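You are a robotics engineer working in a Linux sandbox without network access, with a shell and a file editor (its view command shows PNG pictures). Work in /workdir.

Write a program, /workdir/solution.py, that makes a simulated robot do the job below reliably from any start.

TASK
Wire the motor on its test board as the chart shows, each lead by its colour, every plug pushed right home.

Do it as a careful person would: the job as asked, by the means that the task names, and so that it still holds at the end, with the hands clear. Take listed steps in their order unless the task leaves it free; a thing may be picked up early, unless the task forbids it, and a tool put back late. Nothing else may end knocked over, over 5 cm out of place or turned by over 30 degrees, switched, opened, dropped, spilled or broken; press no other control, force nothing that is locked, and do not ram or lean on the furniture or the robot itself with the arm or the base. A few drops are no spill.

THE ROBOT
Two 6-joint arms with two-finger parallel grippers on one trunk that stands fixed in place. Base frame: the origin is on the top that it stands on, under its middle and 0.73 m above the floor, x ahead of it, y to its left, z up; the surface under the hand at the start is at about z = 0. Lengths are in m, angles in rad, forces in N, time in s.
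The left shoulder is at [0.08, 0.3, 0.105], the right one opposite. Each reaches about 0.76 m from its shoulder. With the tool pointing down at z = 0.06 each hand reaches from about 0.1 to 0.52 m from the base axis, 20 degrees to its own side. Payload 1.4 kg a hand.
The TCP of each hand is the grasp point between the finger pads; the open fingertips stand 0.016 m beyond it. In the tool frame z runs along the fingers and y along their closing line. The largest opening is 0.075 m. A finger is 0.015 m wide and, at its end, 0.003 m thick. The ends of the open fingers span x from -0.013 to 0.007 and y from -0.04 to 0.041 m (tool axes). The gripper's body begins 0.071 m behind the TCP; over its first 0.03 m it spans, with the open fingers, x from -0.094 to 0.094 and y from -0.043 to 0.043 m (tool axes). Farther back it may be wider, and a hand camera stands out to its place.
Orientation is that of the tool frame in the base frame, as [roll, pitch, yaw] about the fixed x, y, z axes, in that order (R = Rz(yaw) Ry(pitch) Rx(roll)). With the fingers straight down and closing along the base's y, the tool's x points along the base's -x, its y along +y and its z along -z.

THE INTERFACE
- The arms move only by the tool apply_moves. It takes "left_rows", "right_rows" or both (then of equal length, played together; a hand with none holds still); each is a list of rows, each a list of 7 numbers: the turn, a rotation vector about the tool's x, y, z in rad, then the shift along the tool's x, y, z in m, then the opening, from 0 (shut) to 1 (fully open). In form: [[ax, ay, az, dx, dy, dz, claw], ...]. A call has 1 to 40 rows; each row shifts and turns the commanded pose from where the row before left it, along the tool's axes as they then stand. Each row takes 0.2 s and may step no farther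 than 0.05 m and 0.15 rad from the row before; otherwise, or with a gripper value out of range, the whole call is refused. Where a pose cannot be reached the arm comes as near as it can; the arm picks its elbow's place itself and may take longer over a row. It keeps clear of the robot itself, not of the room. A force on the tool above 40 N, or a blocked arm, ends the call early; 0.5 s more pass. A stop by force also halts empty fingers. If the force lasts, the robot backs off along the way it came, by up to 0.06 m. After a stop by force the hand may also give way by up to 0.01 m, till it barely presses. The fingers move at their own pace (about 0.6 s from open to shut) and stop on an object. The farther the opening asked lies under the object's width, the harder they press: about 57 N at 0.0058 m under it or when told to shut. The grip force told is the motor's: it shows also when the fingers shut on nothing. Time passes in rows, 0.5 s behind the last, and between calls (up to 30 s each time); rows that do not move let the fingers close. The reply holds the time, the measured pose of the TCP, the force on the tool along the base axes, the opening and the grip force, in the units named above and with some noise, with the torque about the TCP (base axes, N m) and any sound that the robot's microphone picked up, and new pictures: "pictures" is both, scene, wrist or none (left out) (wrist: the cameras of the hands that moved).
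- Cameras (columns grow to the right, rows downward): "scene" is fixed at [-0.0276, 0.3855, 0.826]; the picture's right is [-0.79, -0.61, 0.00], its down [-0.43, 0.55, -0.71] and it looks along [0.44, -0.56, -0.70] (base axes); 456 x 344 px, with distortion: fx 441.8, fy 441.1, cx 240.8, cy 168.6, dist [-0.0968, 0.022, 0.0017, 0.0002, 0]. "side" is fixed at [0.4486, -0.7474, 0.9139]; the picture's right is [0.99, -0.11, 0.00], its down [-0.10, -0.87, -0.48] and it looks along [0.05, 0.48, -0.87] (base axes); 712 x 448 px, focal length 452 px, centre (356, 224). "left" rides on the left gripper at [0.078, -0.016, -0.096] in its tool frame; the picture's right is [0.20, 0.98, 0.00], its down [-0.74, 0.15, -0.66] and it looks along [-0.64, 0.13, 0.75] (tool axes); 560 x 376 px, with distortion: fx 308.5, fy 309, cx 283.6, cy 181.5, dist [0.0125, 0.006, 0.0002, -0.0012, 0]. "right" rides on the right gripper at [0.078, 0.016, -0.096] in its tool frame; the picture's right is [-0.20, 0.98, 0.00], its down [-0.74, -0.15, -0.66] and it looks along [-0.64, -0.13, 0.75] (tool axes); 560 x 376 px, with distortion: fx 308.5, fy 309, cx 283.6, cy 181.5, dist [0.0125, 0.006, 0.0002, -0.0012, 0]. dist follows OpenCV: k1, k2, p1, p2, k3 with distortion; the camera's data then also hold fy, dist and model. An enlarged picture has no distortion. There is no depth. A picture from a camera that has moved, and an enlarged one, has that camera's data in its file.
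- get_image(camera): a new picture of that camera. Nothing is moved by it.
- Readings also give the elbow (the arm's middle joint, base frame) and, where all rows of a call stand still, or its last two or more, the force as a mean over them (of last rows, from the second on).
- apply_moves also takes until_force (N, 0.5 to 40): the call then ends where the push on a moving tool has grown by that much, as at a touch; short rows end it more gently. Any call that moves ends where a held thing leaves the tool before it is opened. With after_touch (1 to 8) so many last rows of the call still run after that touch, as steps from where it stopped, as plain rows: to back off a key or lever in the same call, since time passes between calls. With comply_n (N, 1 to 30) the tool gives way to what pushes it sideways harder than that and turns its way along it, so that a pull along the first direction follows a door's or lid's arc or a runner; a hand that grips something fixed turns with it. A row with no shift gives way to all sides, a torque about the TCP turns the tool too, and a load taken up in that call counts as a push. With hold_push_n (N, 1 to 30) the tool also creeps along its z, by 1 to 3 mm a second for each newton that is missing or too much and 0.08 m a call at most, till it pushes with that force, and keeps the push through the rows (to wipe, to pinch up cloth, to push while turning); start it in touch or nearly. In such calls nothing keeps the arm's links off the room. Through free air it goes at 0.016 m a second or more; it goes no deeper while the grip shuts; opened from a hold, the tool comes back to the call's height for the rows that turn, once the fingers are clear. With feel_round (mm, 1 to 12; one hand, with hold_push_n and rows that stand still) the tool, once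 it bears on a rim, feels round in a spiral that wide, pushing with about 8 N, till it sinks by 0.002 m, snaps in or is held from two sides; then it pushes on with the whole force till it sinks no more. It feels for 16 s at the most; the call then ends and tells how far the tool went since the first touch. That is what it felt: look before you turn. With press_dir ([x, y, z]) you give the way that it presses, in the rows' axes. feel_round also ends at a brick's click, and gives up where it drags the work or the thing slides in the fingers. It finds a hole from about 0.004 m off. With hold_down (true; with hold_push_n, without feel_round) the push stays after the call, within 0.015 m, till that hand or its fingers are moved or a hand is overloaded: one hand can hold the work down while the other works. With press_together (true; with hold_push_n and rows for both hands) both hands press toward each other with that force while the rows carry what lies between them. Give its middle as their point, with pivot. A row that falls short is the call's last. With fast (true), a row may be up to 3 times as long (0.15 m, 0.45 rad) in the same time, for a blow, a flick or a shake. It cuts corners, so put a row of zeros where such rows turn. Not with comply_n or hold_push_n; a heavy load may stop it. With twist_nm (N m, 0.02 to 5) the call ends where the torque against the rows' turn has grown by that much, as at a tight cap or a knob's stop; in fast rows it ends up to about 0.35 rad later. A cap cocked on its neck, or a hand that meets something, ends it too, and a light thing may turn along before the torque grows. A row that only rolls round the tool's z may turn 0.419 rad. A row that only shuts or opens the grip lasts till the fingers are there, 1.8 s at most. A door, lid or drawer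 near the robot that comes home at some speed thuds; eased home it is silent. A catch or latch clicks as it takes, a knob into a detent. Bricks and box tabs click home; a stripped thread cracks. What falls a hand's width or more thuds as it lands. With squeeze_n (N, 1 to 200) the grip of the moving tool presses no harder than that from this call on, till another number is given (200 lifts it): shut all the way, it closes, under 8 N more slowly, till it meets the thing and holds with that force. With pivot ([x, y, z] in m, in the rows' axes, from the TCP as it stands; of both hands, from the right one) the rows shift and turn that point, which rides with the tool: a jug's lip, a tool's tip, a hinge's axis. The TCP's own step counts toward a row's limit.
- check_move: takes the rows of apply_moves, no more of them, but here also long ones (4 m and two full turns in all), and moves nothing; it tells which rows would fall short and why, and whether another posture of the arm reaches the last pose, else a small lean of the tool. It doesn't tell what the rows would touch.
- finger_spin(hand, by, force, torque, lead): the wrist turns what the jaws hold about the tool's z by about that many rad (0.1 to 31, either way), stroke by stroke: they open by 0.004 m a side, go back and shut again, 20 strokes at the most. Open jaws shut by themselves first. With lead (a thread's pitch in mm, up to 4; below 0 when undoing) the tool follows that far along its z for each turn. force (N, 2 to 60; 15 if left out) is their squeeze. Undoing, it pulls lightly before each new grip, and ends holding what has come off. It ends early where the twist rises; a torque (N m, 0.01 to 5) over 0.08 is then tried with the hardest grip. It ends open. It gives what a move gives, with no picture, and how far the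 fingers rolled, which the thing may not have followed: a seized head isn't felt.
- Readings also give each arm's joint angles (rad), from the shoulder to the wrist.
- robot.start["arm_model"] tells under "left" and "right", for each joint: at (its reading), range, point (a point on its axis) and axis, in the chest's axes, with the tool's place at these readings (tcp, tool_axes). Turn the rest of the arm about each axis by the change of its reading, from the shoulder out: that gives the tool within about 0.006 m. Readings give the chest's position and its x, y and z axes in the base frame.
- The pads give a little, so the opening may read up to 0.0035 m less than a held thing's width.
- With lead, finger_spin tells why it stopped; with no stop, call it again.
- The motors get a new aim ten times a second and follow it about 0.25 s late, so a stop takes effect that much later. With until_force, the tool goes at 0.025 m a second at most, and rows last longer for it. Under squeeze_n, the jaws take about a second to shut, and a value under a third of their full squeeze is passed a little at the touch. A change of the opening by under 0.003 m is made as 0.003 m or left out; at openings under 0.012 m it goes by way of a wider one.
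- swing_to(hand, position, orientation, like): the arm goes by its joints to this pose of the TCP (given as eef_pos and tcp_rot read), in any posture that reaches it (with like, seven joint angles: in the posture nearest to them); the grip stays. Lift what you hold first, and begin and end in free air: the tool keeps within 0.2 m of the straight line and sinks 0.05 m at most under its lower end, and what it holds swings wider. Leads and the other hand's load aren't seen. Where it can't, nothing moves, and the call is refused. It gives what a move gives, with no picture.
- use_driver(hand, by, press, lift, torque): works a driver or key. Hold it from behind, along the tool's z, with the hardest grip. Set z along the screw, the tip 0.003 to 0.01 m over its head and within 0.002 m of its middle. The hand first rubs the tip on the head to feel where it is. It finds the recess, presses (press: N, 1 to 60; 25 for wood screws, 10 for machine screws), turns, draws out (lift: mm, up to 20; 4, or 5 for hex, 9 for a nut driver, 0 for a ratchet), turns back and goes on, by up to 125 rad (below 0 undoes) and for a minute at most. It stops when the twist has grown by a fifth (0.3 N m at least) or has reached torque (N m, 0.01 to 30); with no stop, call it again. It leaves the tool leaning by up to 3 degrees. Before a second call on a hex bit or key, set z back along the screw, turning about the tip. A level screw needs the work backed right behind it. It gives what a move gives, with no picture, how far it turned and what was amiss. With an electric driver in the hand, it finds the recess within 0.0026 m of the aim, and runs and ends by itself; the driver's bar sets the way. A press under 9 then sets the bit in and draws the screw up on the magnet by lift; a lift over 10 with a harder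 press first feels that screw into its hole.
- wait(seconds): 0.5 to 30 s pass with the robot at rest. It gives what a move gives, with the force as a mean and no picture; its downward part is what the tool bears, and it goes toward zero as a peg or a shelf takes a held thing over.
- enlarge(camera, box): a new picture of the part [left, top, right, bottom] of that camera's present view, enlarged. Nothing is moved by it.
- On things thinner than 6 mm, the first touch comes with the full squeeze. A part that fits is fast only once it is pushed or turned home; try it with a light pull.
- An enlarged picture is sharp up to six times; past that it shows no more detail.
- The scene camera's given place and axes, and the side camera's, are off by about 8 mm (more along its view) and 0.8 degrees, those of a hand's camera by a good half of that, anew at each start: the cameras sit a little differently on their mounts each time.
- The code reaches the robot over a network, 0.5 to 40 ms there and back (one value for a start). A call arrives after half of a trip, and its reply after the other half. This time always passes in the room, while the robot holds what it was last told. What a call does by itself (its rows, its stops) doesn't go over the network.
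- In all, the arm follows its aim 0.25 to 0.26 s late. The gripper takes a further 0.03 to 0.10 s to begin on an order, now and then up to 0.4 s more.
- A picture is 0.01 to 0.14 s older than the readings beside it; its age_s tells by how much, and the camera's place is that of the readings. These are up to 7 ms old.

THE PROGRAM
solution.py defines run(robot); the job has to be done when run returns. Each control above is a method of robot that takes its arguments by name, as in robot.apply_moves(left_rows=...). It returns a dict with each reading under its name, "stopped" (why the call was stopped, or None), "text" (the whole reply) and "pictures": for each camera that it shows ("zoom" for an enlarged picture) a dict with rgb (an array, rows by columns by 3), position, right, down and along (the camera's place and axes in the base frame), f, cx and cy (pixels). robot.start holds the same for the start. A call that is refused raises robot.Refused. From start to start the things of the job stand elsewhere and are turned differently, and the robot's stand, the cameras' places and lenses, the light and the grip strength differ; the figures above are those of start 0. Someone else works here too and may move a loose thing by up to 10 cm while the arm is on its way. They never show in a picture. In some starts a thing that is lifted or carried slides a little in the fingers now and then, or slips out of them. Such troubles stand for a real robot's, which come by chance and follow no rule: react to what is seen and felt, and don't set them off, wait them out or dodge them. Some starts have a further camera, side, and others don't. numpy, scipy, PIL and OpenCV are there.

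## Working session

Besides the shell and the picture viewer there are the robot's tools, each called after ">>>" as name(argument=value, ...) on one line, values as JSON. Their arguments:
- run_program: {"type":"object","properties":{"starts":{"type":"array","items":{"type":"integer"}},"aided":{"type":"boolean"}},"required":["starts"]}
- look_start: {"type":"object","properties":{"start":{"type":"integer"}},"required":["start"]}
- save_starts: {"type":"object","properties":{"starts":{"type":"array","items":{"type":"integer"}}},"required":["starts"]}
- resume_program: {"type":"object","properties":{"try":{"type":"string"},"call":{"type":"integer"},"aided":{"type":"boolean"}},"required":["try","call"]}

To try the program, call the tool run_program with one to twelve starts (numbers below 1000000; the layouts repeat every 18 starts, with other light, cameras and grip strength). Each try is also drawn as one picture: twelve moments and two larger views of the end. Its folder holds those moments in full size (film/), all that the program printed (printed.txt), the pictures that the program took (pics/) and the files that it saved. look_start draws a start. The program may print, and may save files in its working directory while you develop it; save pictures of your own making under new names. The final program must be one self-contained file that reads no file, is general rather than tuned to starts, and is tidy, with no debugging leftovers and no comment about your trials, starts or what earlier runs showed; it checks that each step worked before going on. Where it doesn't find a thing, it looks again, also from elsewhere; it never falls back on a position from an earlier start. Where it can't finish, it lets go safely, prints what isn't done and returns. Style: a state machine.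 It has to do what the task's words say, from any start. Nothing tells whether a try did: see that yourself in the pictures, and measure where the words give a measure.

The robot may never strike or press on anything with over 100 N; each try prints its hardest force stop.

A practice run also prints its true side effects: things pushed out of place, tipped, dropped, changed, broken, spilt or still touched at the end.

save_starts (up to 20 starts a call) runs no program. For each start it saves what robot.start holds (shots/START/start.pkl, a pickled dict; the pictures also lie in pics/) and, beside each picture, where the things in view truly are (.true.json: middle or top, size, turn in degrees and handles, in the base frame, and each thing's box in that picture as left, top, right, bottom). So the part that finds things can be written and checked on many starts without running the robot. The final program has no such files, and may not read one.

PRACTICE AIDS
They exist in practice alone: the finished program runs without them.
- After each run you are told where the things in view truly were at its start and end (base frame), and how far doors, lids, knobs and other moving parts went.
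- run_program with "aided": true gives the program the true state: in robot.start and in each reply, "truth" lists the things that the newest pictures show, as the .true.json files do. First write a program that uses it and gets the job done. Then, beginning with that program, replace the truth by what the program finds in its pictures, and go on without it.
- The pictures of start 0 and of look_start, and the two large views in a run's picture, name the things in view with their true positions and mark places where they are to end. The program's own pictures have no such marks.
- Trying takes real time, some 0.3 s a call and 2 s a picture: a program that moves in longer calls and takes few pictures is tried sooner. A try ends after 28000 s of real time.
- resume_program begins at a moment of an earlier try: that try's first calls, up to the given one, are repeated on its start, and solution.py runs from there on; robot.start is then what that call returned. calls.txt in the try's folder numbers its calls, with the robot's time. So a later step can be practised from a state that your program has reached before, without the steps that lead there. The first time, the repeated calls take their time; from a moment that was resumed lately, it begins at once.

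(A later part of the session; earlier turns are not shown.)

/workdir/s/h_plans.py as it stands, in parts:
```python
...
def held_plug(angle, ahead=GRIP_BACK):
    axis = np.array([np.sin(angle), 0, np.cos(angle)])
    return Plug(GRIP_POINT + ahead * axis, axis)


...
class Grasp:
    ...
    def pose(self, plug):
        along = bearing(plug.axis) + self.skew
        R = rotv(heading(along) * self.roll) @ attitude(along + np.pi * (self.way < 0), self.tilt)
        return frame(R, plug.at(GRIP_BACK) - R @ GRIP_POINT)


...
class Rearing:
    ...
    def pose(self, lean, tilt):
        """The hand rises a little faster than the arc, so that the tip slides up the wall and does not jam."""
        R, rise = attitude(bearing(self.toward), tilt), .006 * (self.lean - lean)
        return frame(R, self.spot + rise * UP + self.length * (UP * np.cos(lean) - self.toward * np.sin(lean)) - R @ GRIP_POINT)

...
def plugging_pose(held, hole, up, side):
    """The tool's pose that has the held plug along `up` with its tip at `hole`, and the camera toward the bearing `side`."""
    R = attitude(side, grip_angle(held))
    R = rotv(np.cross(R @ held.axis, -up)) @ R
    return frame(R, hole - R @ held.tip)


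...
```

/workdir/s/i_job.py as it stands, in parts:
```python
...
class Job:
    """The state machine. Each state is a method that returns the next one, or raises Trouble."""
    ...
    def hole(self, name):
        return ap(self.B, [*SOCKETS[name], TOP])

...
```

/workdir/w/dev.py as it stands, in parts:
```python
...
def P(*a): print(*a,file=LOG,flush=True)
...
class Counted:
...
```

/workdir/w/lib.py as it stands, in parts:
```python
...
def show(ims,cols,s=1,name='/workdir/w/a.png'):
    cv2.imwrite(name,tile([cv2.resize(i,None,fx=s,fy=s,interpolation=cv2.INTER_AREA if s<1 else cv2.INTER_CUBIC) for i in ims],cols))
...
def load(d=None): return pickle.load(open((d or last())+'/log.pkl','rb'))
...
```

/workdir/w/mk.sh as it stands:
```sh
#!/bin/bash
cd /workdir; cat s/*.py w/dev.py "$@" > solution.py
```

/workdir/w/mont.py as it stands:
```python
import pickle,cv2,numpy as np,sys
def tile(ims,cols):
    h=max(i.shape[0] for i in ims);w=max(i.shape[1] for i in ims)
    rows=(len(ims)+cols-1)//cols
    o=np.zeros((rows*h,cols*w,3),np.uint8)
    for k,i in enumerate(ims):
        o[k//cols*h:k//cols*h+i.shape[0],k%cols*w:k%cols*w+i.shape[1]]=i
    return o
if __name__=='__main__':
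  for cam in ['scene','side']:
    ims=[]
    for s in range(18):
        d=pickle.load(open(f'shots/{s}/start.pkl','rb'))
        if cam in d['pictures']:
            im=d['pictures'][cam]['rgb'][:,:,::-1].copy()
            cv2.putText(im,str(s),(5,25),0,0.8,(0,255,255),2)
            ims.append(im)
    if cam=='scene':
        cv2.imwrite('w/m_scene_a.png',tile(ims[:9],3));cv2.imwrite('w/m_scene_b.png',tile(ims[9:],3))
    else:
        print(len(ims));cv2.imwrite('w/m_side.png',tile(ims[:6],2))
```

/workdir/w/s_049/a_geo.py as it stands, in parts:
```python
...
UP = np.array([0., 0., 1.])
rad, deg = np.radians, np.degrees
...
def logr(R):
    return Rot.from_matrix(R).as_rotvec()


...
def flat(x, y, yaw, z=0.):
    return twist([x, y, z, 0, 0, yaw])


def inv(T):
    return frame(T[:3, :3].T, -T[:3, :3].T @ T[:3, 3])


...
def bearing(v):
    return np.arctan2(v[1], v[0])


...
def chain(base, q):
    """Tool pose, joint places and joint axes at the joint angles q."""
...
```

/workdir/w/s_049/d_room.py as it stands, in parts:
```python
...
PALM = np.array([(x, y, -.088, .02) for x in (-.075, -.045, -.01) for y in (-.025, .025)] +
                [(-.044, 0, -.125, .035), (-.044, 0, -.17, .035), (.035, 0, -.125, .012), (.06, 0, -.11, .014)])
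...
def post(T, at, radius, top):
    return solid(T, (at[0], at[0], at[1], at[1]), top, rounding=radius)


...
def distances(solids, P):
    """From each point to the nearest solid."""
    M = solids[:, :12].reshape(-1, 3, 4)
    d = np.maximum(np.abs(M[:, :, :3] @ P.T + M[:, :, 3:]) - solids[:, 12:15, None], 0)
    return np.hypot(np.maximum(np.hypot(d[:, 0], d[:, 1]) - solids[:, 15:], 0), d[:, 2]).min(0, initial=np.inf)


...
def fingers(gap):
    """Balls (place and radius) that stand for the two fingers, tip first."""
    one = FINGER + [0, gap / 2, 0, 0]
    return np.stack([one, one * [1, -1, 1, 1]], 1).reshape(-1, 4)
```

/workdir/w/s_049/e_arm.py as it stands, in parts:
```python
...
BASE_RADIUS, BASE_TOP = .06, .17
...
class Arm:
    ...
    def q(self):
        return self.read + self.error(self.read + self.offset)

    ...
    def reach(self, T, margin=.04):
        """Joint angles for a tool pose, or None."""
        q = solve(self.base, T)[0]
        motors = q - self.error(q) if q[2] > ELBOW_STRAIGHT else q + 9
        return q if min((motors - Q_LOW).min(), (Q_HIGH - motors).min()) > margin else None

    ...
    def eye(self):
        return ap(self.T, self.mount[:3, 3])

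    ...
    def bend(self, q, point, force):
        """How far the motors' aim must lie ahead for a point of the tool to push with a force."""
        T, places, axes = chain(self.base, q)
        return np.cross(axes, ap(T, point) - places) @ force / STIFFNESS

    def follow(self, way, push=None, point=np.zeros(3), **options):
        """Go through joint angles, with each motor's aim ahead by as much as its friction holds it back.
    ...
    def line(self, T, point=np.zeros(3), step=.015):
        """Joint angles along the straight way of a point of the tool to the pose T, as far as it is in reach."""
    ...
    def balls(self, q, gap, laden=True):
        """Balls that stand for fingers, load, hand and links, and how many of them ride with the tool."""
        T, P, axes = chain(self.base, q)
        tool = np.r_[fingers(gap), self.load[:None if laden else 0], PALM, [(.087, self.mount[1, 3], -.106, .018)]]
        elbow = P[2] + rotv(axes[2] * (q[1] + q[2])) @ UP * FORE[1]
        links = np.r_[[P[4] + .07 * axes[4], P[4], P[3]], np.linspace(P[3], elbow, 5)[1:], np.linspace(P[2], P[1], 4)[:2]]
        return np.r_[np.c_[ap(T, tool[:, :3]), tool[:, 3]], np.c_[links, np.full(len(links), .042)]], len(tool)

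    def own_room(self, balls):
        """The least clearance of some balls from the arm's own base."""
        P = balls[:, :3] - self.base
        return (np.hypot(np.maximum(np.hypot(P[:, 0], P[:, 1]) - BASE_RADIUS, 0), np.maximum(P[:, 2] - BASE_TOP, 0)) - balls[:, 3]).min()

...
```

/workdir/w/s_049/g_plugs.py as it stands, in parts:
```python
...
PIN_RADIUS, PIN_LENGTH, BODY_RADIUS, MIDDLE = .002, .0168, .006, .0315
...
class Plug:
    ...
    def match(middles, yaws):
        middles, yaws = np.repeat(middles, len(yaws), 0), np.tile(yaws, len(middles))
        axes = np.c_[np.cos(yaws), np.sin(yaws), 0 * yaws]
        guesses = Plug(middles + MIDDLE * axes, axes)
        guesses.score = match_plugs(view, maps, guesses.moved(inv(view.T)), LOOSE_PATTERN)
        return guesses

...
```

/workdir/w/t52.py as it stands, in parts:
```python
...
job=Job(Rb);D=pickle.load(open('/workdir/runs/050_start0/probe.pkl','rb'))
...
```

View /workdir/w/a.png

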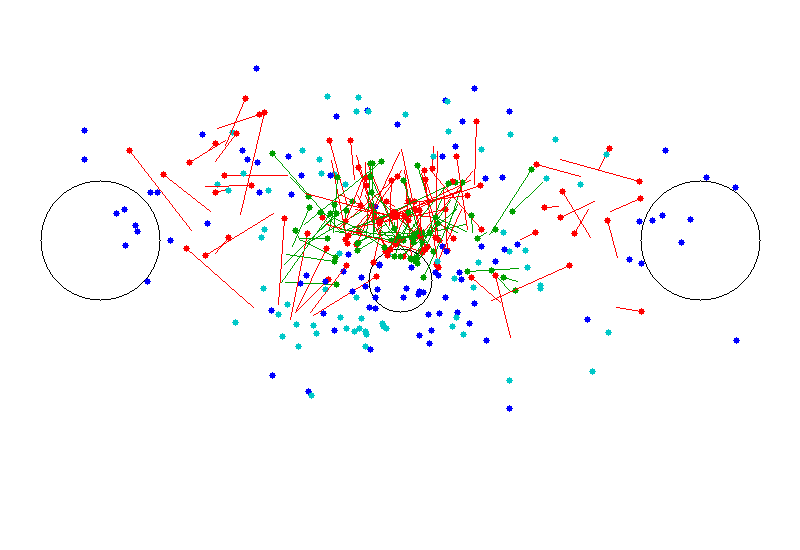

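```bash
cd /workdir; cat > w/t54.py <<'E'
__name__='x'
exec(open('/workdir/w/t52.py').read())
from scipy.optimize import least_squares
# samples: (arm,q,oq,is boundary)
X=[]
for hand,kind,way,oq,t in D:
    m=re.search(r'fall short: row ([0-9, ]+)\(row (\d+): ([^;]+);',t);a=job.arms[hand=='right']
    if not m:X.append((a,way[-1],oq,0,kind,''))
    else:
        k=int(m.group(2))
        if k>11:X.append((a,(way[k-2]+way[k-1])/2,oq,1,kind,m.group(3)[-4:]))
TT=np.array([a.pose(q) for a,q,*_ in X]);sg=np.array([np.sign(a.base[1]) for a,*_ in X]);isb=np.array([x[3] for x in X],bool)
PP=np.array([chain(a.base,q)[1] for a,q,*_ in X]);OP=np.array([chain(a.base*[1,-1,1],oq)[1] for a,q,oq,*_ in X])
LK=np.array([a.balls(q,.03)[0][-9:-2,:3] for a,q,*_ in X])
def seg(Pn,A,B):
    d=(B-A)[:,None];t=np.clip(((Pn-A[:,None])*d).sum(-1)/(d*d).sum(-1),0,1);return np.linalg.norm(Pn-A[:,None]-t[...,None]*d,axis=-1)
def cyl(Pn,c,r,top):return np.hypot(np.maximum(np.linalg.norm(Pn[...,:2]-c[:,None,:2],axis=-1)-r,0),np.maximum(Pn[...,2]-top,0))
names='px pr fx fr ft br bt ua oua fin palm body cam stalk link obr obt'.split()
p0=np.array([0,.025,0,.05,.03,.06,.17,.035,.035,0,0,0,0,0,0,.06,.17])
tool=np.r_[fingers(.03),PALM,[(.087,-.016,-.106,.018)]];grp=np.array([0]*16+[1]*6+[2,2,4,4,3])
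def dist(p,full=False):
    Pl=np.tile(tool[:,:3],(len(X),1,1));Pl[:,-1,1]*=sg
    W=np.einsum('nij,nkj->nki',TT[:,:3,:3],Pl)+TT[:,None,:3,3];r=tool[:,3]+p[9:14][grp]
    A=np.concatenate([W,LK],1);ra=np.r_[r,np.full(7,.042+p[14])];one=np.ones((len(X),1));pad=np.full((len(X),7),9.)
    d=np.stack([cyl(A,one*[p[0],0],0,9)-p[1]-ra,cyl(A,one*[p[2],0],p[3],p[4])-ra,np.c_[cyl(W,PP[:,0],p[5],p[6])-r,pad],np.c_[seg(W,PP[:,1],PP[:,2])-p[7]-r,pad],
       cyl(A,OP[:,0],p[15],p[16])-ra,seg(A,OP[:,1],OP[:,2])-p[8]-ra],1)
    return d if full else d.reshape(len(X),-1).min(1)
def res(p):d=dist(p);return np.r_[np.where(isb,d,np.minimum(d,0)),.05*(p-p0)]
f=least_squares(res,p0,loss='soft_l1',f_scale=.004);print(dict(zip(names,f.x.round(3).tolist())))
d=dist(f.x,True).reshape(len(X),-1);w=d.argmin(1);dm=d.min(1)
for o,n in enumerate('pole foot base upper obase oupper'.split()):
    s=(w//34==o)&isb;print(n,s.sum(),np.percentile(dm[s]*1000,[0,10,50,90,100]).round() if s.any() else '')
for i in np.argsort(-dm*isb)[:26]:print(X[i][4:],w[i]//34,w[i]%34,round(dm[i]*1000),(X[i][1]*[sg[i],1,1,1,sg[i],sg[i]]).round(2),(TT[i,:3,3]*[1,sg[i],1]).round(3))
E
python3 w/t54.py
```

```text
{'px': -0.011, 'pr': 0.023, 'fx': -0.005, 'fr': 0.101, 'ft': 0.107, 'br': 0.123, 'bt': 0.172, 'ua': 0.044, 'oua': 0.053, 'fin': -0.015, 'palm': -0.02, 'body': -0.035, 'cam': -0.018, 'stalk': -0.031, 'link': -0.027, 'obr': 0.114, 'obt': 0.186}
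pole 21 [-18.  -6.   1.   7.  26.]
foot 57 [-0. -0. -0.  4.  4.]
base 120 [-0. -0. -0. -0.  0.]
upper 3 [-1. -1. -1.  1.  2.]
obase 115 [-0. -0. -0. -0.  4.]
oupper 18 [-6. -4. -1.  5.  7.]
('post', 'body') 0 26 26 [-1.49  0.04  0.11  1.42 -0.01 -1.27] [0.039 0.028 0.15 ]
('post', 'body') 0 26 9 [-1.43  0.21  0.21  0.96  0.38 -1.1 ] [ 0.135 -0.042  0.075]
('post', 'body') 0 26 7 [-1.51  0.16  0.28  1.12  0.51 -1.55] [ 0.122 -0.009  0.075]
('post', 'body') 0 26 7 [-1.39  0.01  0.43  1.02  0.36 -1.27] [0.131 0.025 0.075]
('other', ' arm') 5 27 7 [-1.62  0.55 -0.26  1.1   0.15  0.01] [ 0.065 -0.11   0.075]
('other', ' arm') 5 27 6 [-1.63  0.55 -0.24  1.08  0.48 -1.19] [ 0.076 -0.139  0.075]
('other', ' arm') 0 30 6 [-1.67  0.42 -0.14  0.98  0.21  1.66] [ 0.093 -0.158  0.12 ]
('other', ' arm') 5 27 4 [-1.61  0.59 -0.31  1.11  0.48 -1.18] [ 0.085 -0.148  0.075]
('post', 'body') 1 4 4 [-1.38  0.08  0.43  1.14 -0.21 -1.22] [0.033 0.04  0.075]
('post', 'body') 1 4 4 [-2.04 -0.16  0.63  1.27  0.6  -1.87] [0.024 0.098 0.075]
('post', 'body') 1 4 4 [-1.44 -0.17  0.64  0.86 -0.12 -1.01] [0.037 0.039 0.075]
('post', 'body') 1 4 4 [-1.52  0.19  0.24  1.1   0.01 -0.56] [0.052 0.01  0.075]
('post', 'body') 1 5 4 [-1.51 -0.01  0.45  1.23 -0.33  1.66] [0.063 0.055 0.075]
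('post', 'body') 1 4 4 [-1.44  0.31  0.12  1.18 -0.12 -0.75] [ 0.052 -0.012  0.075]
('post', 'body') 1 4 4 [-1.93 -0.24  0.66  1.14  0.01  1.99] [0.021 0.074 0.075]
('other', 'body') 4 5 4 [-1.35  0.64 -0.28  1.08 -0.34 -1.96] [ 0.074 -0.183  0.075]
('post', 'body') 1 5 4 [-1.51 -0.04  0.51  0.79 -0.13  1.23] [ 0.101 -0.015  0.075]
('post', 'body') 1 4 4 [-1.48  0.07  0.37  0.94 -0.3   0.52] [0.058 0.005 0.075]
('post', 'body') 1 4 4 [-1.38  0.21  0.28  1.17 -0.21 -1.66] [ 0.043 -0.013  0.075]
('post', 'body') 1 4 4 [-1.48  0.05  0.39  1.11  0.06 -1.25] [0.052 0.027 0.075]
('post', 'body') 1 4 4 [-1.5   0.12  0.32  1.14  0.03 -1.92] [ 0.047 -0.014  0.075]
('post', 'body') 1 4 4 [-1.91 -0.24  0.7   1.07  0.15  1.58] [0.053 0.075 0.075]
('other', ' arm') 5 27 3 [-1.67  0.5  -0.13  0.86  0.52 -1.46] [ 0.057 -0.174  0.075]
('other', ' arm') 5 27 3 [-1.64  0.55 -0.2   1.    0.66 -1.46] [ 0.095 -0.158  0.075]
('post', 'body') 0 15 3 [-1.45  0.22  0.22  1.16 -0.55  1.63] [ 0.049 -0.024  0.075]
('post', 'body') 1 12 3 [-1.96 -0.21  0.72  1.12  0.26  1.37] [0.068 0.095 0.075]
```

```bash
cd /workdir; cat > w/t55.py <<'E'
__name__='x'
exec(open('/workdir/w/t52.py').read())
ims=[np.full((400,400,3),255,'u1') for _ in range(6)]
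for hand,kind,way,oq,t in D:
    m=re.search(r'fall short: row ([0-9, ]+)\(row (\d+): ([^;]+);',t);a=job.arms[hand=='right'];s=np.sign(a.base[1])
    k=int(m.group(2))-1 if m else len(way)
    if k<11:continue
    b,n=a.balls(way[k-1],.03);b[:,1]*=s
    for i,c in enumerate(((0,0),(.06,.3),(.06,-.3))):
        for j,x in enumerate(b[:n if i==1 else -2]):
            col=(0,0,255) if j<16 else (0,160,0) if j<22 else (255,0,0) if j<24 else (255,0,255) if j<27 else (0,0,0)
            cv2.circle(ims[i],(int((np.hypot(*(x[:2]-c))-x[3])*1500)+50,int(390-x[2]*1300)),1,col,-1)
            if .02<x[2]<.2:
                d=x[:2]-c;d=d*(1-x[3]/np.linalg.norm(d));cv2.circle(ims[3+i],(int(200-d[1]*1500),int(200-d[0]*1500)),1,col,-1)
for im in ims[:3]:
    for r in (0,.05,.1):cv2.line(im,(int(50+r*1500),0),(int(50+r*1500),400),(200,200,0))
    for z in (0,.1,.2):cv2.line(im,(0,int(390-z*1300)),(400,int(390-z*1300)),(200,200,0))
for im in ims[3:]:
    for r in (.05,.1):cv2.circle(im,(200,200),int(r*1500),(200,200,0))
show(ims,3,1)
E
python3 w/t55.py
```

```text
(no output)
```

View /workdir/w/a.png

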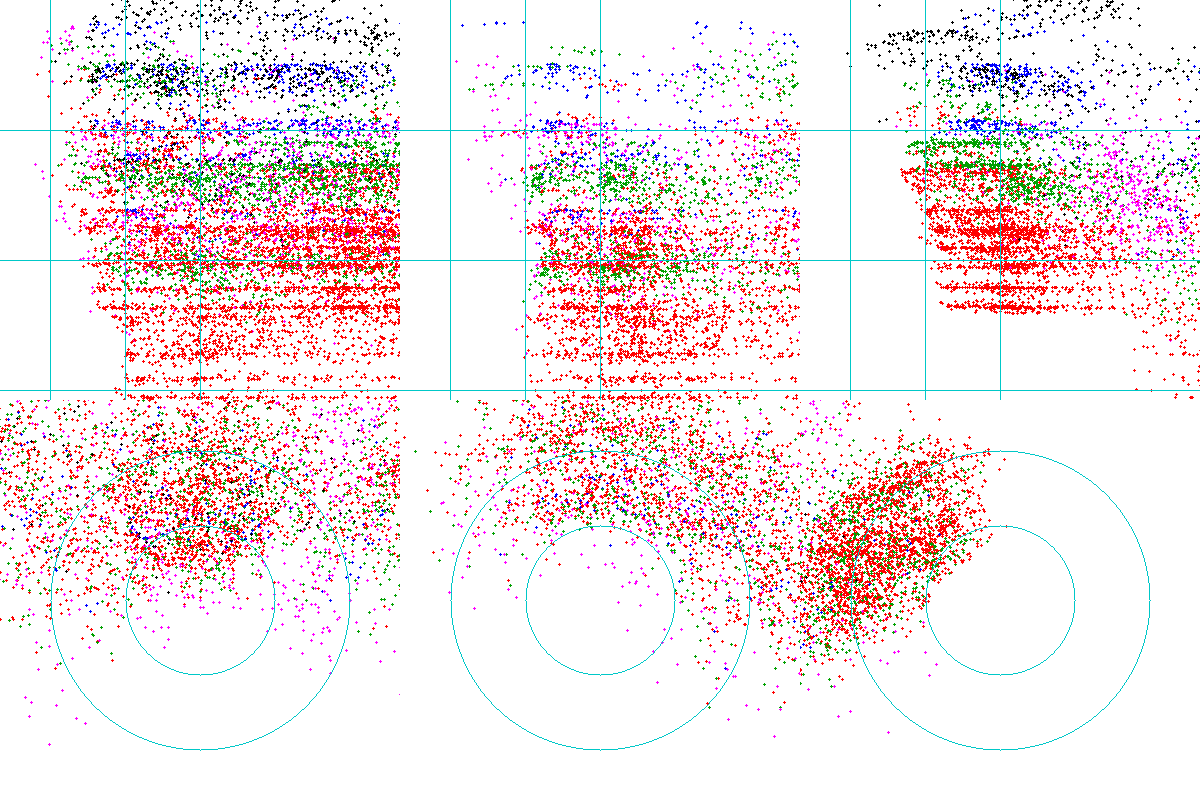

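```bash
cd /workdir; cat > w/t56.py <<'E'
exec(open('/workdir/w/lib.py').read())
d=sorted(glob.glob(f'/workdir/runs/{sys.argv[1]}*'))[0];C,A=pickle.load(open(d+'/calls.pkl','rb'));h=sys.argv[4] if len(sys.argv)>4 else 'left'
for n,name,args,odd,r in C:
    if int(sys.argv[2])<=n<=int(sys.argv[3]):
        print(n,name[:5],args.get(h+'_rows',''),np.round(r[h+'_eef_pos'],3),np.round(r[h+'_joint angles'],2),np.round(r[h+'_contact_force']),' '.join(odd)[:110])
E
python3 w/t56.py 049_start46 876 960; sed -n 884,900p runs/049_start46/calls.txt | cut -c1-160
```

```text
878 apply 16 [0.099 0.035 0.085] [ 1.37 -0.32  0.    2.29  0.78  1.73  1.25] [ 0. -0. -0.] 
882 apply 31 [0.153 0.025 0.085] [ 1.14  0.07  0.    1.9   1.21  1.15 -1.81] [-0.  0. -0.] 
886 apply 7 [0.134 0.022 0.052] [ 1.25  0.05  0.    2.05  1.    1.22 -1.63] [ 1. -0.  0.] 
891 apply 27 [ 0.064 -0.007  0.076] [ 1.31 -0.26  0.    2.43  0.29  1.18  0.3 ] [ 0. -1.  0.] 
892 swing  [ 0.064 -0.007  0.076] [ 1.31 -0.26  0.    2.43  0.29  1.18  0.3 ] [ 1.  0. -0.] 
895 apply 14 [0.113 0.006 0.092] [ 1.59 -0.44  0.    2.5   0.4   2.18  1.38] [ 0. -1.  0.] 
899 apply 8 [0.114 0.006 0.092] [ 1.59 -0.44  0.    2.5   0.4   2.18  1.39] [ 1. -1.  0.] 
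903 apply 8 [0.114 0.006 0.092] [ 1.59 -0.44  0.    2.5   0.4   2.18  1.39] [ 1. -1.  1.] 
907 apply 8 [0.114 0.006 0.092] [ 1.59 -0.44  0.    2.5   0.4   2.18  1.39] [0. 0. 0.] 
911 apply 8 [0.114 0.006 0.092] [ 1.59 -0.44  0.    2.5   0.4   2.18  1.39] [ 1. -1.  1.] 
915 apply 8 [0.114 0.006 0.092] [ 1.59 -0.44  0.    2.5   0.4   2.18  1.39] [-0. -1. -0.] 
919 apply 8 [0.114 0.006 0.092] [ 1.59 -0.44  0.    2.5   0.4   2.18  1.39] [ 1. -1.  1.] 
923 apply 22 [0.114 0.006 0.092] [ 1.59 -0.44  0.    2.5   0.4   2.18  1.39] [-0. -0.  1.] 
925 apply 5 [0.114 0.006 0.092] [ 1.59 -0.44  0.    2.5   0.4   2.18  1.39] [-0. -1. -0.] 
928 apply 7 [0.114 0.006 0.092] [ 1.59 -0.44  0.    2.5   0.4   2.18  1.39] [ 0. -2.  0.] 
932 apply 16 [0.142 0.049 0.128] [0.9  0.18 0.   1.75 1.42 1.21 0.91] [-1.  1. -1.] 
934 swing  [0.142 0.049 0.129] [0.9  0.18 0.   1.75 1.42 1.21 0.91] [-0. -1. -0.] 
936 apply 31 [0.147 0.024 0.077] [ 1.21  0.04  0.    1.96  1.12  1.23 -1.71] [0. 1. 0.] 
940 apply 6 [0.136 0.02  0.053] [ 1.25  0.05  0.    2.04  1.    1.22 -1.63] [ 0.  1. -0.] 
944 apply 27 [ 0.024 -0.038  0.158] [ 1.35 -0.48  0.    2.68 -0.21  1.15  1.61] [ 1. -2.  1.] 
946 apply 14 [0.077 0.185 0.173] [ 1.37 -0.71  0.    2.07  1.51  1.75  0.99] [-1. -0. -1.] 
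948 apply 9 [0.044 0.113 0.021] [ 1.89 -0.31  0.    2.51  0.95  2.07  1.86] [-4.  7. 35.] 
949 swing  [0.042 0.111 0.024] [ 1.89 -0.32  0.    2.5   0.96  2.07  1.86] [-2. -0.  7.] 
952 apply 8 [0.091 0.052 0.027] [ 1.56 -0.13  0.    2.34  0.8   2.    1.57] [ 0.  2. -0.] 
953 swing  [0.09  0.052 0.026] [ 1.56 -0.13  0.    2.34  0.8   1.99  1.57] [-1. -0. -0.] 
956 apply 4 [0.091 0.052 0.026] [ 1.56 -0.13  0.    2.34  0.8   1.99  1.57] [ 0.  2. -0.] 
957 swing  [0.09  0.052 0.026] [ 1.56 -0.13  0.    2.34  0.8   1.99  1.57] [-0.  1.  0.] 
960 apply 4 [0.09  0.052 0.026] [ 1.56 -0.12  0.    2.34  0.8   1.99  1.57] [-0.  2.  0.] 
884 1001.5 s enlarge
885 1002.6 s check_move
886 1004.5 s apply_moves
887 1004.6 s get_image
888 1005.3 s enlarge
889 1005.8 s check_move
890 1005.8 s check_move
891 1009.8 s apply_moves
892 1010.5 s swing_to
893 1010.5 s check_move
894 1010.5 s check_move
895 1013.6 s apply_moves
896 1013.7 s check_move
897 1013.7 s check_move
898 1014.4 s apply_moves
899 1014.5 s check_move
900 1014.5 s check_move
```

```bash
cd /workdir; cat > w/g2.py <<'E'
import sys,glob,re
d=sorted(glob.glob(f'/workdir/runs/{sys.argv[1]}*'))[0];rg=list(zip(*[iter(map(int,sys.argv[2:]))]*2));c=0;last=''
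for l in open(d+'/log.txt'):
    m=re.search(r' call (\d+)$',l)
    if m:c=int(m.group(1))
    if any(a<=c<=b for a,b in rg) and not re.match(r'  (ASTRAY)|choose|plan ',l):
        l=re.sub(r'(\.\d)\d+(?=[^\n]*\])',r'\1',l) if l.startswith('  lying') or l.startswith('  gap') else l
        l=re.sub(r' +',' ',l.rstrip())[:130]
        if l[:8]!=' why lef' or last[:8]!=l[:8]:print(l)
        last=l
E
python3 w/g2.py 049_start46 873 990; echo; python3 w/g2.py 049_start26 1520 1600; echo;  python3 w/g2.py 049_start34 1310 1350; echo; python3 w/g2.py 049_start21 140 192; echo;  python3 w/g2.py 049_start21 310 360
```

```text
seek green PE call 873
 plan left [ 0.12 -0.169 0.006] -93 1.81 1 [-12. 15. 15.] 61
approach green PE call 876
 lying True [ 3.4 -0.0 -0. ] 5 2.0 fit [-5.9 2.3 8.0 ] [ 2.9 -11.0] 0.65
 lying True [-7.1 -2.7 -8.0 ] -1 1.3 fit [10.1 2.9 7.7] [ 3.5 -16.5] 0.57
pick green PE call 884
 lying True [-3.4 -3.8 -7.7] 168 1.3 fit [-3.4 -0.2 -0.1] [-1.1 13.8] 0.3
 why left hand would fall short: row 17, 18, 19, 20, 21, 22, 23, 24, 25, 26 (row 17: the arm would meet the robot's body; short by
 gap 0.0 [-22.8 11.1 -68.3] 0.153 53.0
 why left hand would fall short: row 1 (row 1: the arm would meet the robot's body; short by 0.009 m and 0.017 rad; another postur
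TROUBLE the fingers do not get down to the plug
seek green PE call 929
 plan left [ 0.117 -0.17 0.006] -84 1.86 -1 [ 0. 0. 20.] 68
approach green PE call 933
 lying True [-5.9 -3.7 -0. ] -3 1.3 fit [7.6 2.7 7.8] [ 4.3 -16.5 ] 0.58
pick green PE call 938
 lying True [-3.7 -3.0 -7.8] 169 1.3 fit [6.3 3.1 6.2] [ 3.9 -2.5] 0.36
 why left hand would fall short: row 5, 6, 7 (row 5: the arm would meet the robot's body; short by 0.017 m and 0.017 rad; no clear
 gap 0.0 [ 1.2 -40.4 -7.9 ] 0.147 -1.2
 grip 0.0 [ -0.024 -39.944 20.014] -66
TROUBLE the grip missed the plug
drop green PE call 979
seek green PE call 982
 plan left [ 0.122 -0.168 0.006] -90 1.88 -1 [ 0. 0. 20.] 75
approach green PE call 985
 lying True [-8.4 1.6 0. ] -1 1.5 fit [ 3.2 -0.1 0.0] [3.9 0.1] 0.39
 lying True [10.3 0.0 -0. ] 3 1.9 fit [-5.5 2.5 8.5] [ 2.8 -10.7] 0.55
 lying True [-7.6 -2.9 -8.5] -1 1.3 fit [11.0 3.2 8.1] [ 4.1 -16.6] 0.58

release white C2 call 1524
 board [0.201 0.498 1.323] [-0.146 -0.03 0.143] 0 0 0 0 0 0 8 0 8 6
 out C2 0.7 0.68
seek white Z2 call 1532
 plan left [ 0.314 -0.171 0.006] -30 1.67 -1 [ 0. 5. 15.] 56
approach white Z2 call 1535
 lying True [ 0.1 -5.8 -0. ] 0 1.7 fit [0.7 5.9 4.3] [ 1.2 -5.8] 0.55
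pick white Z2 call 1539
 lying True [-1.5 -3.6 -4.3] -1 1.7 fit [0.9 5.1 2.8] [-0.9 0.3] 0.8
 why left hand would fall short: row 2 (row 2: the arm would meet the other arm; short by 0.005 m and 0.0 rad; no clear posture re
 gap 0.0 [ 0.0 -6.1 -10.5] 1.732 1.7
TROUBLE the fingers do not get down to the plug
seek white Z2 call 1560
 plan left [ 0.319 -0.17 0.006] -29 1.52 -1 [ 0. 0. 35.] 78
approach white Z2 call 1564
 lying True [-1.8 -3.5 0. ] 0 1.6 fit [ 2.8 10.4 3.7] [-0.7 0.6] 0.69
pick white Z2 call 1568
 lying True [-3.3 -6.1 -3.7] 0 1.7 fit [0.8 5.0 2.7] [-0.2 0.4] 0.79
 why left hand would fall short: row 2 (row 2: the arm would meet the other arm; short by 0.004 m and 0.0 rad; no clear posture re
 gap 0.0 [ -1.3 -0.7 -15.8] 1.732 6.6
TROUBLE the fingers do not get down to the plug
seek white Z2 call 1594
 plan left [ 0.312 -0.167 0.006] -31 1.73 -1 [-12. 0. 30.] 89
approach white Z2 call 1597
 lying True [ -4.0 -10.0 -0. ] 1 1.6 fit [3.0 6.5 3.8 ] [-0.3 -2.2] 0.56

release white C2 call 1313
 board [-1.338 0.122 1.001] [-0.128 0.014 -0. ] 0 0 0 0 0 0 8 0 6 6
 out C2 0.7 0.67
seek white Z2 call 1321
 plan left [ 0.333 -0.115 0.006] -13 1.55 -1 [ 0. 0. 15.] 49
approach white Z2 call 1324
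 lying True [2.5 1.0 0. ] 1 1.7 fit [0.2 1.0 0.9] [-2.0 0.2] 0.8
pick white Z2 call 1328
 lying True [-0.9 -0.3 -0.9] 1 1.7 fit [0.5 1.0 0.0] [-1.0 0.2] 0.8
 why left hand would fall short: row 2 (row 2: the arm would meet the other arm; short by 0.008 m and 0.0 rad; no clear posture re
 gap 0.0 [-0.6 -2.5 -2.2] 1.732 -5.4
 grip 0.0104 [-4.275 -0.789 13.152] -75
rear white Z2 call 1347
lay white Z2 call 1347
 laid [ 0.21 -0.18 0.006] 15

seek brown L call 147
 plan right [-0.274 -0.038 0.006] -172 1.6 1 [ 0. 0. -5.] 0
approach brown L call 151
 lying False [0. 0. 0.] 0 1.6 fit [ 2.5 -3.4 -1.6 ] [-1.6 -0.6] 0.27
TROUBLE the plug is not where it was
seek brown L call 156
 plan right [-0.278 -0.03 0.006] -160 1.49 1 [ 0. 0. -5.] 2
approach brown L call 168
 lying False [0. 0. 0.] 0 1.4 fit [ 4.0 -2.6 1.0 ] [-2.3 -1.3 ] 0.24
TROUBLE the plug is not where it was
seek brown L call 173
 plan right [-0.274 -0.029 0.006] -157 1.56 1 [ 0. 0. -5.] 0
approach brown L call 188
 lying False [0. 0. 0.] 0 1.5 fit [ 0.7 -0.6 -0.7 ] [0.1 0.5] 0.25
TROUBLE the plug is not where it was

seek brown L call 314
 plan right [-0.248 0.053 0.006] 176 1.56 1 [0. 0. 0.] 4
approach brown L call 317
 lying True [ 10.9 -12.0 0. ] 168 1.3 fit [-3.6 5.1 0.8] [3.5 8.3] 0.3
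 lying True [-8.4 9.3 0. ] -170 1.8 fit [-1.2 1.9 3.6] [ 0.5 -13.7] 0.62
 lying True [ 10.7 -12.1 -3.6] 169 1.2 fit [-2.6 4.6 1.4] [ 1.5 -1.0] 0.32
TROUBLE the plug is not where it was
seek brown L call 330
 plan right [-0.248 0.052 0.006] 169 1.59 1 [12. 0. 0.] 18
approach brown L call 333
 lying True [ 12.9 -12.3 0. ] 176 1.2 fit [-4.4 6.4 4.7] [6.4 3.7] 0.27
 lying True [-9.0 10.1 0. ] -171 1.8 fit [-1.4 1.9 4.0] [ 0.4 -13.7] 0.61
 lying True [ 10.7 -12.5 -4.0] 170 1.3 fit [-3.6 6.2 4.2] [ 4.6 -3.1 ] 0.25
TROUBLE the plug is not where it was
seek brown L call 346
 plan right [-0.24 0.06 0.006] 6 1.5 1 [ 0. 0. -5.] 0
approach brown L call 352
 lying True [-6.4 -1.9 0. ] 166 1.8 fit [-0.4 1.5 -1.2] [ 2.1 -17.3] 0.48
 lying False [0. 0. 0.] 0 0.4 fit [-0.1 1.5 5.8] [ -0.4 -11.5] 0.62
pick brown L call 360
 lying False [0. 0. 0.] 0 0.6 fit [0.2 0.1 0.6] [ 0.3 -12.6] 0.65
 gap 0.0 [2.1 4.8 5.6] 0.484 -12.3
 grip 0.0106 [-1.189 1.932 4.19 ] 73
```

```bash
cd /workdir; cat s/g_plugs.py
```

```text
# --------------------------------------------------------------- the plugs
# The plug's side, from the pin's tip to the cable: how far back, and the radius there.
PROFILE = np.array([(0, 1), (2.5, 1.9), (16.8, 1.9), (16.8, 5.5), (17.3, 6), (44.7, 6), (46.8, 4.5), (46.8, 3.8), (54.8, 2.6)]) / 1000
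PIN_RADIUS, PIN_LENGTH, BODY_RADIUS, MIDDLE = .002, .0168, .006, .0315


def spots(along, across, outline=0):
    return np.array([(a, b, 0, outline) for a in along for b in across]) / 1000


# What a plug looks like: whether gold or its own colour is meant, marks as plug_points takes them, and a weight.
LOOSE_PATTERN = [(False, spots([20, 24, 28, 32, 36, 40, 43], [-4, 0, 4]), 1.), (False, spots([50, 53, 57, 61], [0]), .4),
                 (True, spots([3, 6, 9], [0]), .4), (False, spots([21, 28, 35, 42], [-8.5, 8.5]), -.6),
                 (False, spots([12, 14], [-4.5, 4.5], 4.5), -.6), (False, spots([51, 55], [-5.5, 5.5], -3), -.4)]
HELD_PATTERN = [(False, spots([20, 23, 26, 32], [-4.5, 0, 4.5]), 1.), (True, spots([-3, -6], [0]), -.7), (True, spots([2, 5, 8], [0]), .3),
                (False, spots([17.5], [-3, 3], 4), .4), (False, spots([15], [-4, 4], 4.5), -.5), (False, spots([20, 23, 26], [-7.5, 7.5]), -.5)]


class Plug:
    """A plug by its pin's tip and its direction toward that tip."""

    def __init__(self, tip, axis, score=0.):
        self.tip, self.axis, self.score = np.asarray(tip, float), unit(axis), score

    def at(self, back):
        return self.tip - np.multiply.outer(back, self.axis)

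    def moved(self, T):
        return Plug(ap(T, self.tip), self.axis @ T[:3, :3].T, self.score)


def plug_points(tip, axis, marks):
    """Points of plugs seen from the origin. A mark is: back from the tip, across the view, toward the camera, toward the tip's outline."""
    across = unit(np.cross(axis, tip))[..., None, :]
    tip, axis = tip[..., None, :], axis[..., None, :]
    middle = tip - marks[:, :1] * axis
    away = np.sign((middle * axis).sum(-1, keepdims=True))
    return middle + marks[:, 1:2] * across + (marks[:, 2:3] + away * marks[:, 3:]) * np.cross(axis, across)


def plug_edges(profile=PROFILE):
    """Marks on the plug's outline and ridges, each with a second one a little way along its edge."""
    tip, nose, root, front, shoulder, taper, rear, cone, end = profile
    pairs = []
    for a, b, count in ((nose, root, 5), (shoulder, taper, 14), (cone, end, 4)):
        pairs += [[(*(a + (t + dt) * (b - a)) * [1, side], 0, 0) for dt in (0, .02)] for t in np.linspace(.12, .85, count) for side in (-1, 1)]
    for (s, r), angles in ((front, (22, 35, 45, 55, 62, 118, 125, 135, 145, 158)), (tip, (60, 75, 90, 105, 120))):
        pairs += [[(s, r * np.cos(a), 0, r * np.sin(a)) for a in rad([b, b + 3])] for b in angles]
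    for (s, r), angles in ((taper, range(45, 136, 15)), (rear, range(45, 136, 15)), (end, (65, 90, 115))):
        pairs += [[(s, r * np.cos(a), r * np.sin(a), 0) for a in rad([b, b + 3])] for b in angles]
    return np.swapaxes(pairs, 0, 1)


def colour_maps(rgb, colour, blur):
    return [cv2.GaussianBlur(likeness(rgb, name), (0, 0), blur) for name in (colour, 'gold')]


def match_plugs(view, maps, guesses, pattern):
    """How well the colours of a picture bear out each of many plugs, given in the camera's axes."""
    tips, axes = np.reshape(guesses.tip, (-1, 3)), np.reshape(guesses.axis, (-1, 3))
    return sum(weight * np.nan_to_num(view.sample(view.project(plug_points(tips, axes, marks)), maps[int(gold)])).mean(1)
               for gold, marks, weight in pattern)


def find_loose(view, colour, supports, screens):
    """Plugs of a colour that seem to lie level on the table or the `supports` and not behind the `screens`; the best first."""
    maps, eye = colour_maps(view.rgb, colour, .7), view.T[:3, 3]
    depth = cv2.distanceTransform((maps[0] > .5).astype(np.uint8), cv2.DIST_L2, 5)
    rows, columns = np.nonzero((depth >= 2.5) & (depth > ndi.maximum_filter(depth, 5) - .7))
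    if not len(rows):
        return []
    rays = view.rays(np.c_[columns, rows])
    girth = depth[rows, columns] / view.f[0] * eye[2] / np.maximum(-rays[:, 2], 1e-3) * (rays @ view.T[:3, 2]) ** 1.5 / BODY_RADIUS
    rays = rays[(girth > .55) & (girth < 2.5) & (rays[:, 2] < -.2)]
    rays = rays[::1 + len(rays) // 500]
    hits = cast(eye, rays, np.r_[supports, screens])
    middles = (hits + rays * BODY_RADIUS / rays[:, 2:])[(distances(screens, hits) > .002) & (np.linalg.norm(hits - eye, axis=1) < .7)]
    if not len(middles):
        return []

    def match(middles, yaws):
        middles, yaws = np.repeat(middles, len(yaws), 0), np.tile(yaws, len(middles))
        axes = np.c_[np.cos(yaws), np.sin(yaws), 0 * yaws]
        guesses = Plug(middles + MIDDLE * axes, axes)
        guesses.score = match_plugs(view, maps, guesses.moved(inv(view.T)), LOOSE_PATTERN)
        return guesses

    rough, plugs = match(middles, rad(np.arange(0, 360, 10))), []
    free = rough.score > .7
    while free.any() and len(plugs) < 5:
        i = np.argmax(rough.score * free)
        middle = rough.at(MIDDLE)[i]
        near = grid(-.006, .0061, -.002, .0021, .001, 0).reshape(-1, 3) @ rotv(UP * bearing(rough.axis[i])).T
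        fine = match(middle + near, bearing(rough.axis[i]) + rad(np.arange(-8, 9, 2)))
        best = fine.score > fine.score.max() - .02
        unmistakable = colour != 'white' and middle[0] > 0 and distances(supports, middle[None])[0] > .02
        plugs.append(Plug(fine.tip[best].mean(0), fine.axis[best].mean(0), fine.score.max() + .22 * unmistakable))
        free &= np.linalg.norm(np.cross(rough.at(MIDDLE) - middle, rough.axis[i]), axis=1) + \
            np.maximum(np.abs((rough.at(MIDDLE) - middle) @ rough.axis[i]) - .025, 0) > .008
    return sorted(plugs, key=lambda plug: -plug.score)


def trace_plug(view, images, plug, marks, reach):
    """Near each mark the edge that the images share: its pixel, its normal and how distinct it is."""
    uv, beside = (view.project(plug_points(plug.tip, plug.axis, m)) for m in marks)
    normal = unit(beside - uv) @ [[0, 1], [-1, 0]]
    offsets = np.arange(-reach - 2, reach + 2, .5)
    slopes = [np.nan_to_num(np.linalg.norm(np.gradient(view.sample(uv[:, None] + normal[:, None] * offsets[:, None], image), axis=1), axis=2))
              for image in images]
    slope = np.sum(slopes, 0)
    shared = np.sqrt(np.minimum(slopes, .3)).mean(0) * (1 - .4 * (offsets / reach) ** 2) * (slope == ndi.maximum_filter1d(slope, 5, axis=1))
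    near = shared[:, 3:-3].argmax(1)[:, None] + np.arange(7)
    mass = np.take_along_axis(slope, near, 1) ** 3 + 1e-12
    return uv + normal * ((mass * offsets[near]).sum(1) / mass.sum(1))[:, None], normal, ramp(shared.max(1), .15, .35)


def slide_plug(view, images, plug, marks):
    """The plug moved along its axis to where the images show the most of its edges."""
    tips = plug.at(np.arange(-.006, .006, .0002))
    uv, beside = (view.project(plug_points(tips, plug.axis + 0 * tips, m)) for m in marks)
    step = 1.5 * unit(beside - uv) @ [[0, 1], [-1, 0]]
    slopes = [np.linalg.norm(view.sample(uv + step, image) - view.sample(uv - step, image), axis=2) for image in images]
    return Plug(tips[np.sqrt(np.minimum(np.nan_to_num(slopes), 1.5)).mean((0, 2)).argmax()], plug.axis)


def fit_plug(view, images, plug, marks, penalty, worth=None):
    """Fit a plug, in the camera's axes, to the edges of the images. Its score is the share of the marks that agree."""
    for k, reach in enumerate(view.f[0] / np.linalg.norm(plug.tip) * np.array([.003, .002, .0013, .0008, .0005])):
        if k == 1:
            plug = slide_plug(view, images, plug, marks)
        found, normal, weight = trace_plug(view, images, plug, marks, reach)

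        def misses(x):
            guess = Plug(plug.tip + x[:3], plug.axis + x[3:])
            off = ((view.project(plug_points(guess.tip, guess.axis, marks[0])) - found) * normal).sum(1) / (.13 * reach)
            return np.r_[weight * np.sign(off) * np.sqrt(np.log1p(off ** 2)), penalty(guess), x[3:] @ plug.axis / .01]

        fit = least_squares(misses, np.zeros(6), x_scale=[.001] * 3 + [.02] * 3, method='lm', ftol=1e-3)
        plug = Plug(plug.tip + fit.x[:3], plug.axis + fit.x[3:])
    off = ((view.project(plug_points(plug.tip, plug.axis, marks[0])) - found) * normal).sum(1)
    plug.score = np.average(weight / (1 + (off / .6) ** 2), weights=worth) - .01 * np.sum(np.square(penalty(plug)))
    return plug


def edge_image(view):
    return np.sqrt(cv2.GaussianBlur(view.whole, (0, 0), .7) + 4)


def fit_loose(view, rough):
    """A loose plug's full pose from its outline in an enlarged picture."""
    def penalty(plug):
        plug = plug.moved(view.T)
        off = np.array([(plug.at(MIDDLE) - rough.at(MIDDLE))[2] / .003, plug.axis[2] / .06])
        return np.r_[1.5 * np.sign(off) * np.sqrt(np.log1p(off ** 2)), np.cross(plug.axis, rough.axis)[2] / .2]

    image, middle, fits = np.sqrt(cv2.GaussianBlur(view.rgb, (0, 0), .7) + 4), rough.at(MIDDLE), []
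    ray = unit(middle - view.T[:3, 3])
    for pitch, nearer in ((0, 0), (0, .012), (.3, .006), (-.3, .006)):
        axis = unit(rough.axis + pitch * UP)
        start = Plug(middle - nearer * ray + MIDDLE * axis, axis)
        fits.append(fit_plug(view, [image], start.moved(inv(view.T)), plug_edges(), penalty).moved(view.T))
    return max(fits, key=lambda plug: plug.score)


def fit_standing(view, colour, home):
    """How far a plug stands out of its socket, where it would be `home`, and how well the picture bears that out."""
    home, marks = home.moved(inv(view.T)), plug_edges()
    image = np.sqrt(cv2.GaussianBlur(view.rgb, (0, 0), .7) + 4)

    def penalty(plug):
        return np.r_[np.cross(plug.tip - home.tip, home.axis) / .0003, np.cross(plug.axis, home.axis) / .008]

    plug = max((fit_plug(view, [image], Plug(home.at(out), home.axis), marks[:, marks[0, :, 0] > PIN_LENGTH - 1e-4], penalty)
                for out in (0, .004, .01)), key=lambda plug: plug.score)
    tint = match_plugs(view, colour_maps(view.rgb, colour, 2), plug, LOOSE_PATTERN[:1])[0]
    return (home.tip - plug.tip) @ home.axis, plug.score * ramp(tint, .2, .5)


GRIP_POINT = np.array([-.003, 0, .01])


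def grip_angle(plug):
    """How far a held plug is turned from the fingers' line toward the camera."""
    return np.arctan2(plug.axis[0], plug.axis[2])


def find_held(views, mount, colour, expected, turns):
    """The plug between the fingers, in the tool's axes, from views of one and the same part of the camera's picture.

    It is looked for as `expected`, and turned from that by each of the `turns`."""
    view, images = views[0], [edge_image(view) for view in views]
    maps = np.mean([colour_maps(view.whole, colour, 2) for view in views], 0)
    ahead, y, off = np.reshape(np.meshgrid(np.arange(.024, .05, .001), np.linspace(-.002, .002, 7), np.linspace(-.004, .004, 3)), (3, -1, 1))

    def penalty(plug):
        plug = plug.moved(mount)
        return [plug.at(.035)[1] / .0015, plug.axis[1] / .025, (np.cross(plug.tip - GRIP_POINT, plug.axis)[1] - .002) / .004,
                (grip_angle(plug) - grip_angle(expected)) / rad(20)]

    starts = [expected.moved(inv(mount))]
    for angle in grip_angle(expected) + np.array(turns):
        axis = np.array([np.sin(angle), 0, np.cos(angle)])
        guesses = Plug(GRIP_POINT + ahead * axis + y * [0, 1, 0] + off * np.cross([0, 1, 0], axis), axis + 0 * y).moved(inv(mount))
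        starts.append(Plug(guesses.tip[match_plugs(view, maps, guesses, HELD_PATTERN).argmax()], guesses.axis[0]))
    fits, marks = [], plug_edges()
    back, across, _, outline = marks[0].T
    worth = np.select([back < .001, outline > 0, back < .035], [3, 2, 1], .2)
    fingertips = view.project(ap(inv(mount), (FINGERTIP + [0, .005, 0]) * [(1, -1, 1), (1, 1, 1)]))
    for plug in starts:
        uv = view.project(plug_points(plug.tip, plug.axis, marks[0]))
        free = (np.abs(across) < .0058) | (uv[:, 1] < np.interp(uv[:, 0], *fingertips.T) - 3)
        plug = fit_plug(view, images, plug, marks[:, free], penalty, worth[free])
        plug.score = .7 * plug.score + .3 * match_plugs(view, maps, plug, HELD_PATTERN)[0]
        fits.append(plug.moved(mount))
    DBG[:] = fits  #D
    return max(fits, key=lambda plug: plug.score)
DBG = []  #D
```

```bash
cd /workdir; cat > w/x11.py <<'E'
def run(robot):
    robot=Counted(robot);job=Job(robot);L,R=job.arms;out=[]
    def ask(a,qs):
        way=[a.aim+(qs[0]-a.aim)*t for t in np.linspace(0,1,14)[1:-1]]+list(qs)
        poses=[a.pose(q) for q in [a.aim]+way]
        rows=[[*logr(d[:3,:3]),*d[:3,3],CLAW] for d in (inv(x)@y for x,y in zip(poses,poses[1:]))]
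        try:t=robot.check_move(**{a.hand+'_rows':rows})['text']
        except robot.Refused as e:return 'ref'
        m=re.search(r'fall short: row ([0-9, ]+)\(',t);bad=[int(x) for x in m.group(1).split(',')] if m else []
        return ''.join('x' if 13+i in bad else '.' for i in range(len(qs)))
    for a,o,parks in ((L,R,[(-1.1,-.2,.2,1.2,0,0)]),(R,L,[(.6,-.55,.35,1,0,0),(1.1,-.2,.2,1.2,0,0),(1.6,.1,-.1,1.2,0,0)])):
      for pk in parks:
        o.follow([np.r_[o.q[0],-.3,.2,1.1,0,0],np.array(pk)]);a.gap=.03;a.follow([np.array([-np.sign(a.base[1])*(.3 if a is L else .9),-.1,-.1,1.3,0,0])])
        for name,(x,y,yaw) in dict(l17=(.254,.168,-84),l10=(.273,.171,-83)).items():
            job.B=flat(x,y,rad(yaw));hole=job.hole('PE');P(a.hand,pk,name)
            for ang in ((-10,-5,0,5,10,15) if a is L else (35,40,45,50)):
                held=held_plug(rad(ang));line=[]
                for turn in range(-100,101,10 if a is R else 20):
                    side=bearing(a.base-hole)+rad(turn);qs=[a.reach(plugging_pose(held,hole+h*UP,UP,side),.04) for h in (.08,.03,-PIN_LENGTH)]
                    if qs[0] is None:qs[0]=qs[1]
                    if any(q is None for q in qs):continue
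                    qs+=[qs[2]+a.bend(qs[2],held.tip,-f*UP) for f in (16,26)]
                    b,n=a.balls(qs[2],.028);rm=a.own_room(b[:n]) if a is L else (distances(np.array([post(np.eye(4),L.base,BASE_RADIUS,BASE_TOP)]),b[:,:3])-b[:,3]).min()
                    line.append(f'{turn}:{ask(a,qs)}{rm*1000:.0f}')
                P('  ',ang,*line)
CLAW=.3
E
bash w/mk.sh w/x11.py; python3 w/f.py 049_start21 lying 4 .5 3 8
```

```text
/workdir/runs/049_start21 30
```

>>> run_program(starts=[1])

```text
start 1: the program ran to its end; ended at 33 s after 244 calls; force stops 0; side effects: none; picture: runs/051_start1/film.png
truly, at the start (base frame, m): brown lead middle [0.427, -0.263, 0.002]; brown plug middle [0.396, -0.152, 0.006], turned 12.0 degrees; brown plug middle [0.432, -0.148, 0.006], turned 8.0 degrees; blue lead middle [0.162, -0.236, 0.002]; blue plug middle [0.108, -0.134, 0.006], turned 21.0 degrees; blue plug middle [0.142, -0.123, 0.006], turned 21.0 degrees; green lead middle [0.484, -0.232, 0.002]; green plug middle [0.468, -0.118, 0.006], turned 5.0 degrees; green plug middle [0.504, -0.119, 0.006], turned 1.0 degrees; red lead middle [0.308, -0.181, 0.003]; red plug middle [0.319, -0.073, 0.006], turned 160.0 degrees; red plug middle [0.351, -0.07, 0.006], turned 162.0 degrees; white lead middle [0.265, -0.186, 0.003]; white plug middle [0.201, -0.089, 0.006], turned -153.0 degrees; white plug middle [0.234, -0.077, 0.006], turned -158.0 degrees; motor test board middle [0.282, 0.168, 0.048], turned -87.0 degrees
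truly, at the end (base frame, m): brown lead middle [0.427, -0.263, 0.002]; brown plug middle [0.396, -0.152, 0.006], turned 12.0 degrees; brown plug middle [0.432, -0.148, 0.006], turned 8.0 degrees; blue lead middle [0.162, -0.236, 0.002]; blue plug middle [0.108, -0.134, 0.006], turned 21.0 degrees; blue plug middle [0.142, -0.123, 0.006], turned 21.0 degrees; green lead middle [0.484, -0.232, 0.002]; green plug middle [0.468, -0.118, 0.006], turned 5.0 degrees; green plug middle [0.504, -0.119, 0.006], turned 1.0 degrees; red lead middle [0.308, -0.181, 0.003]; red plug middle [0.319, -0.073, 0.006], turned 160.0 degrees; red plug middle [0.351, -0.07, 0.006], turned 162.0 degrees; white lead middle [0.265, -0.186, 0.003]; white plug middle [0.201, -0.089, 0.006], turned -153.0 degrees; white plug middle [0.234, -0.077, 0.006], turned -158.0 degrees; motor test board middle [0.282, 0.168, 0.048], turned -87.0 degrees
```

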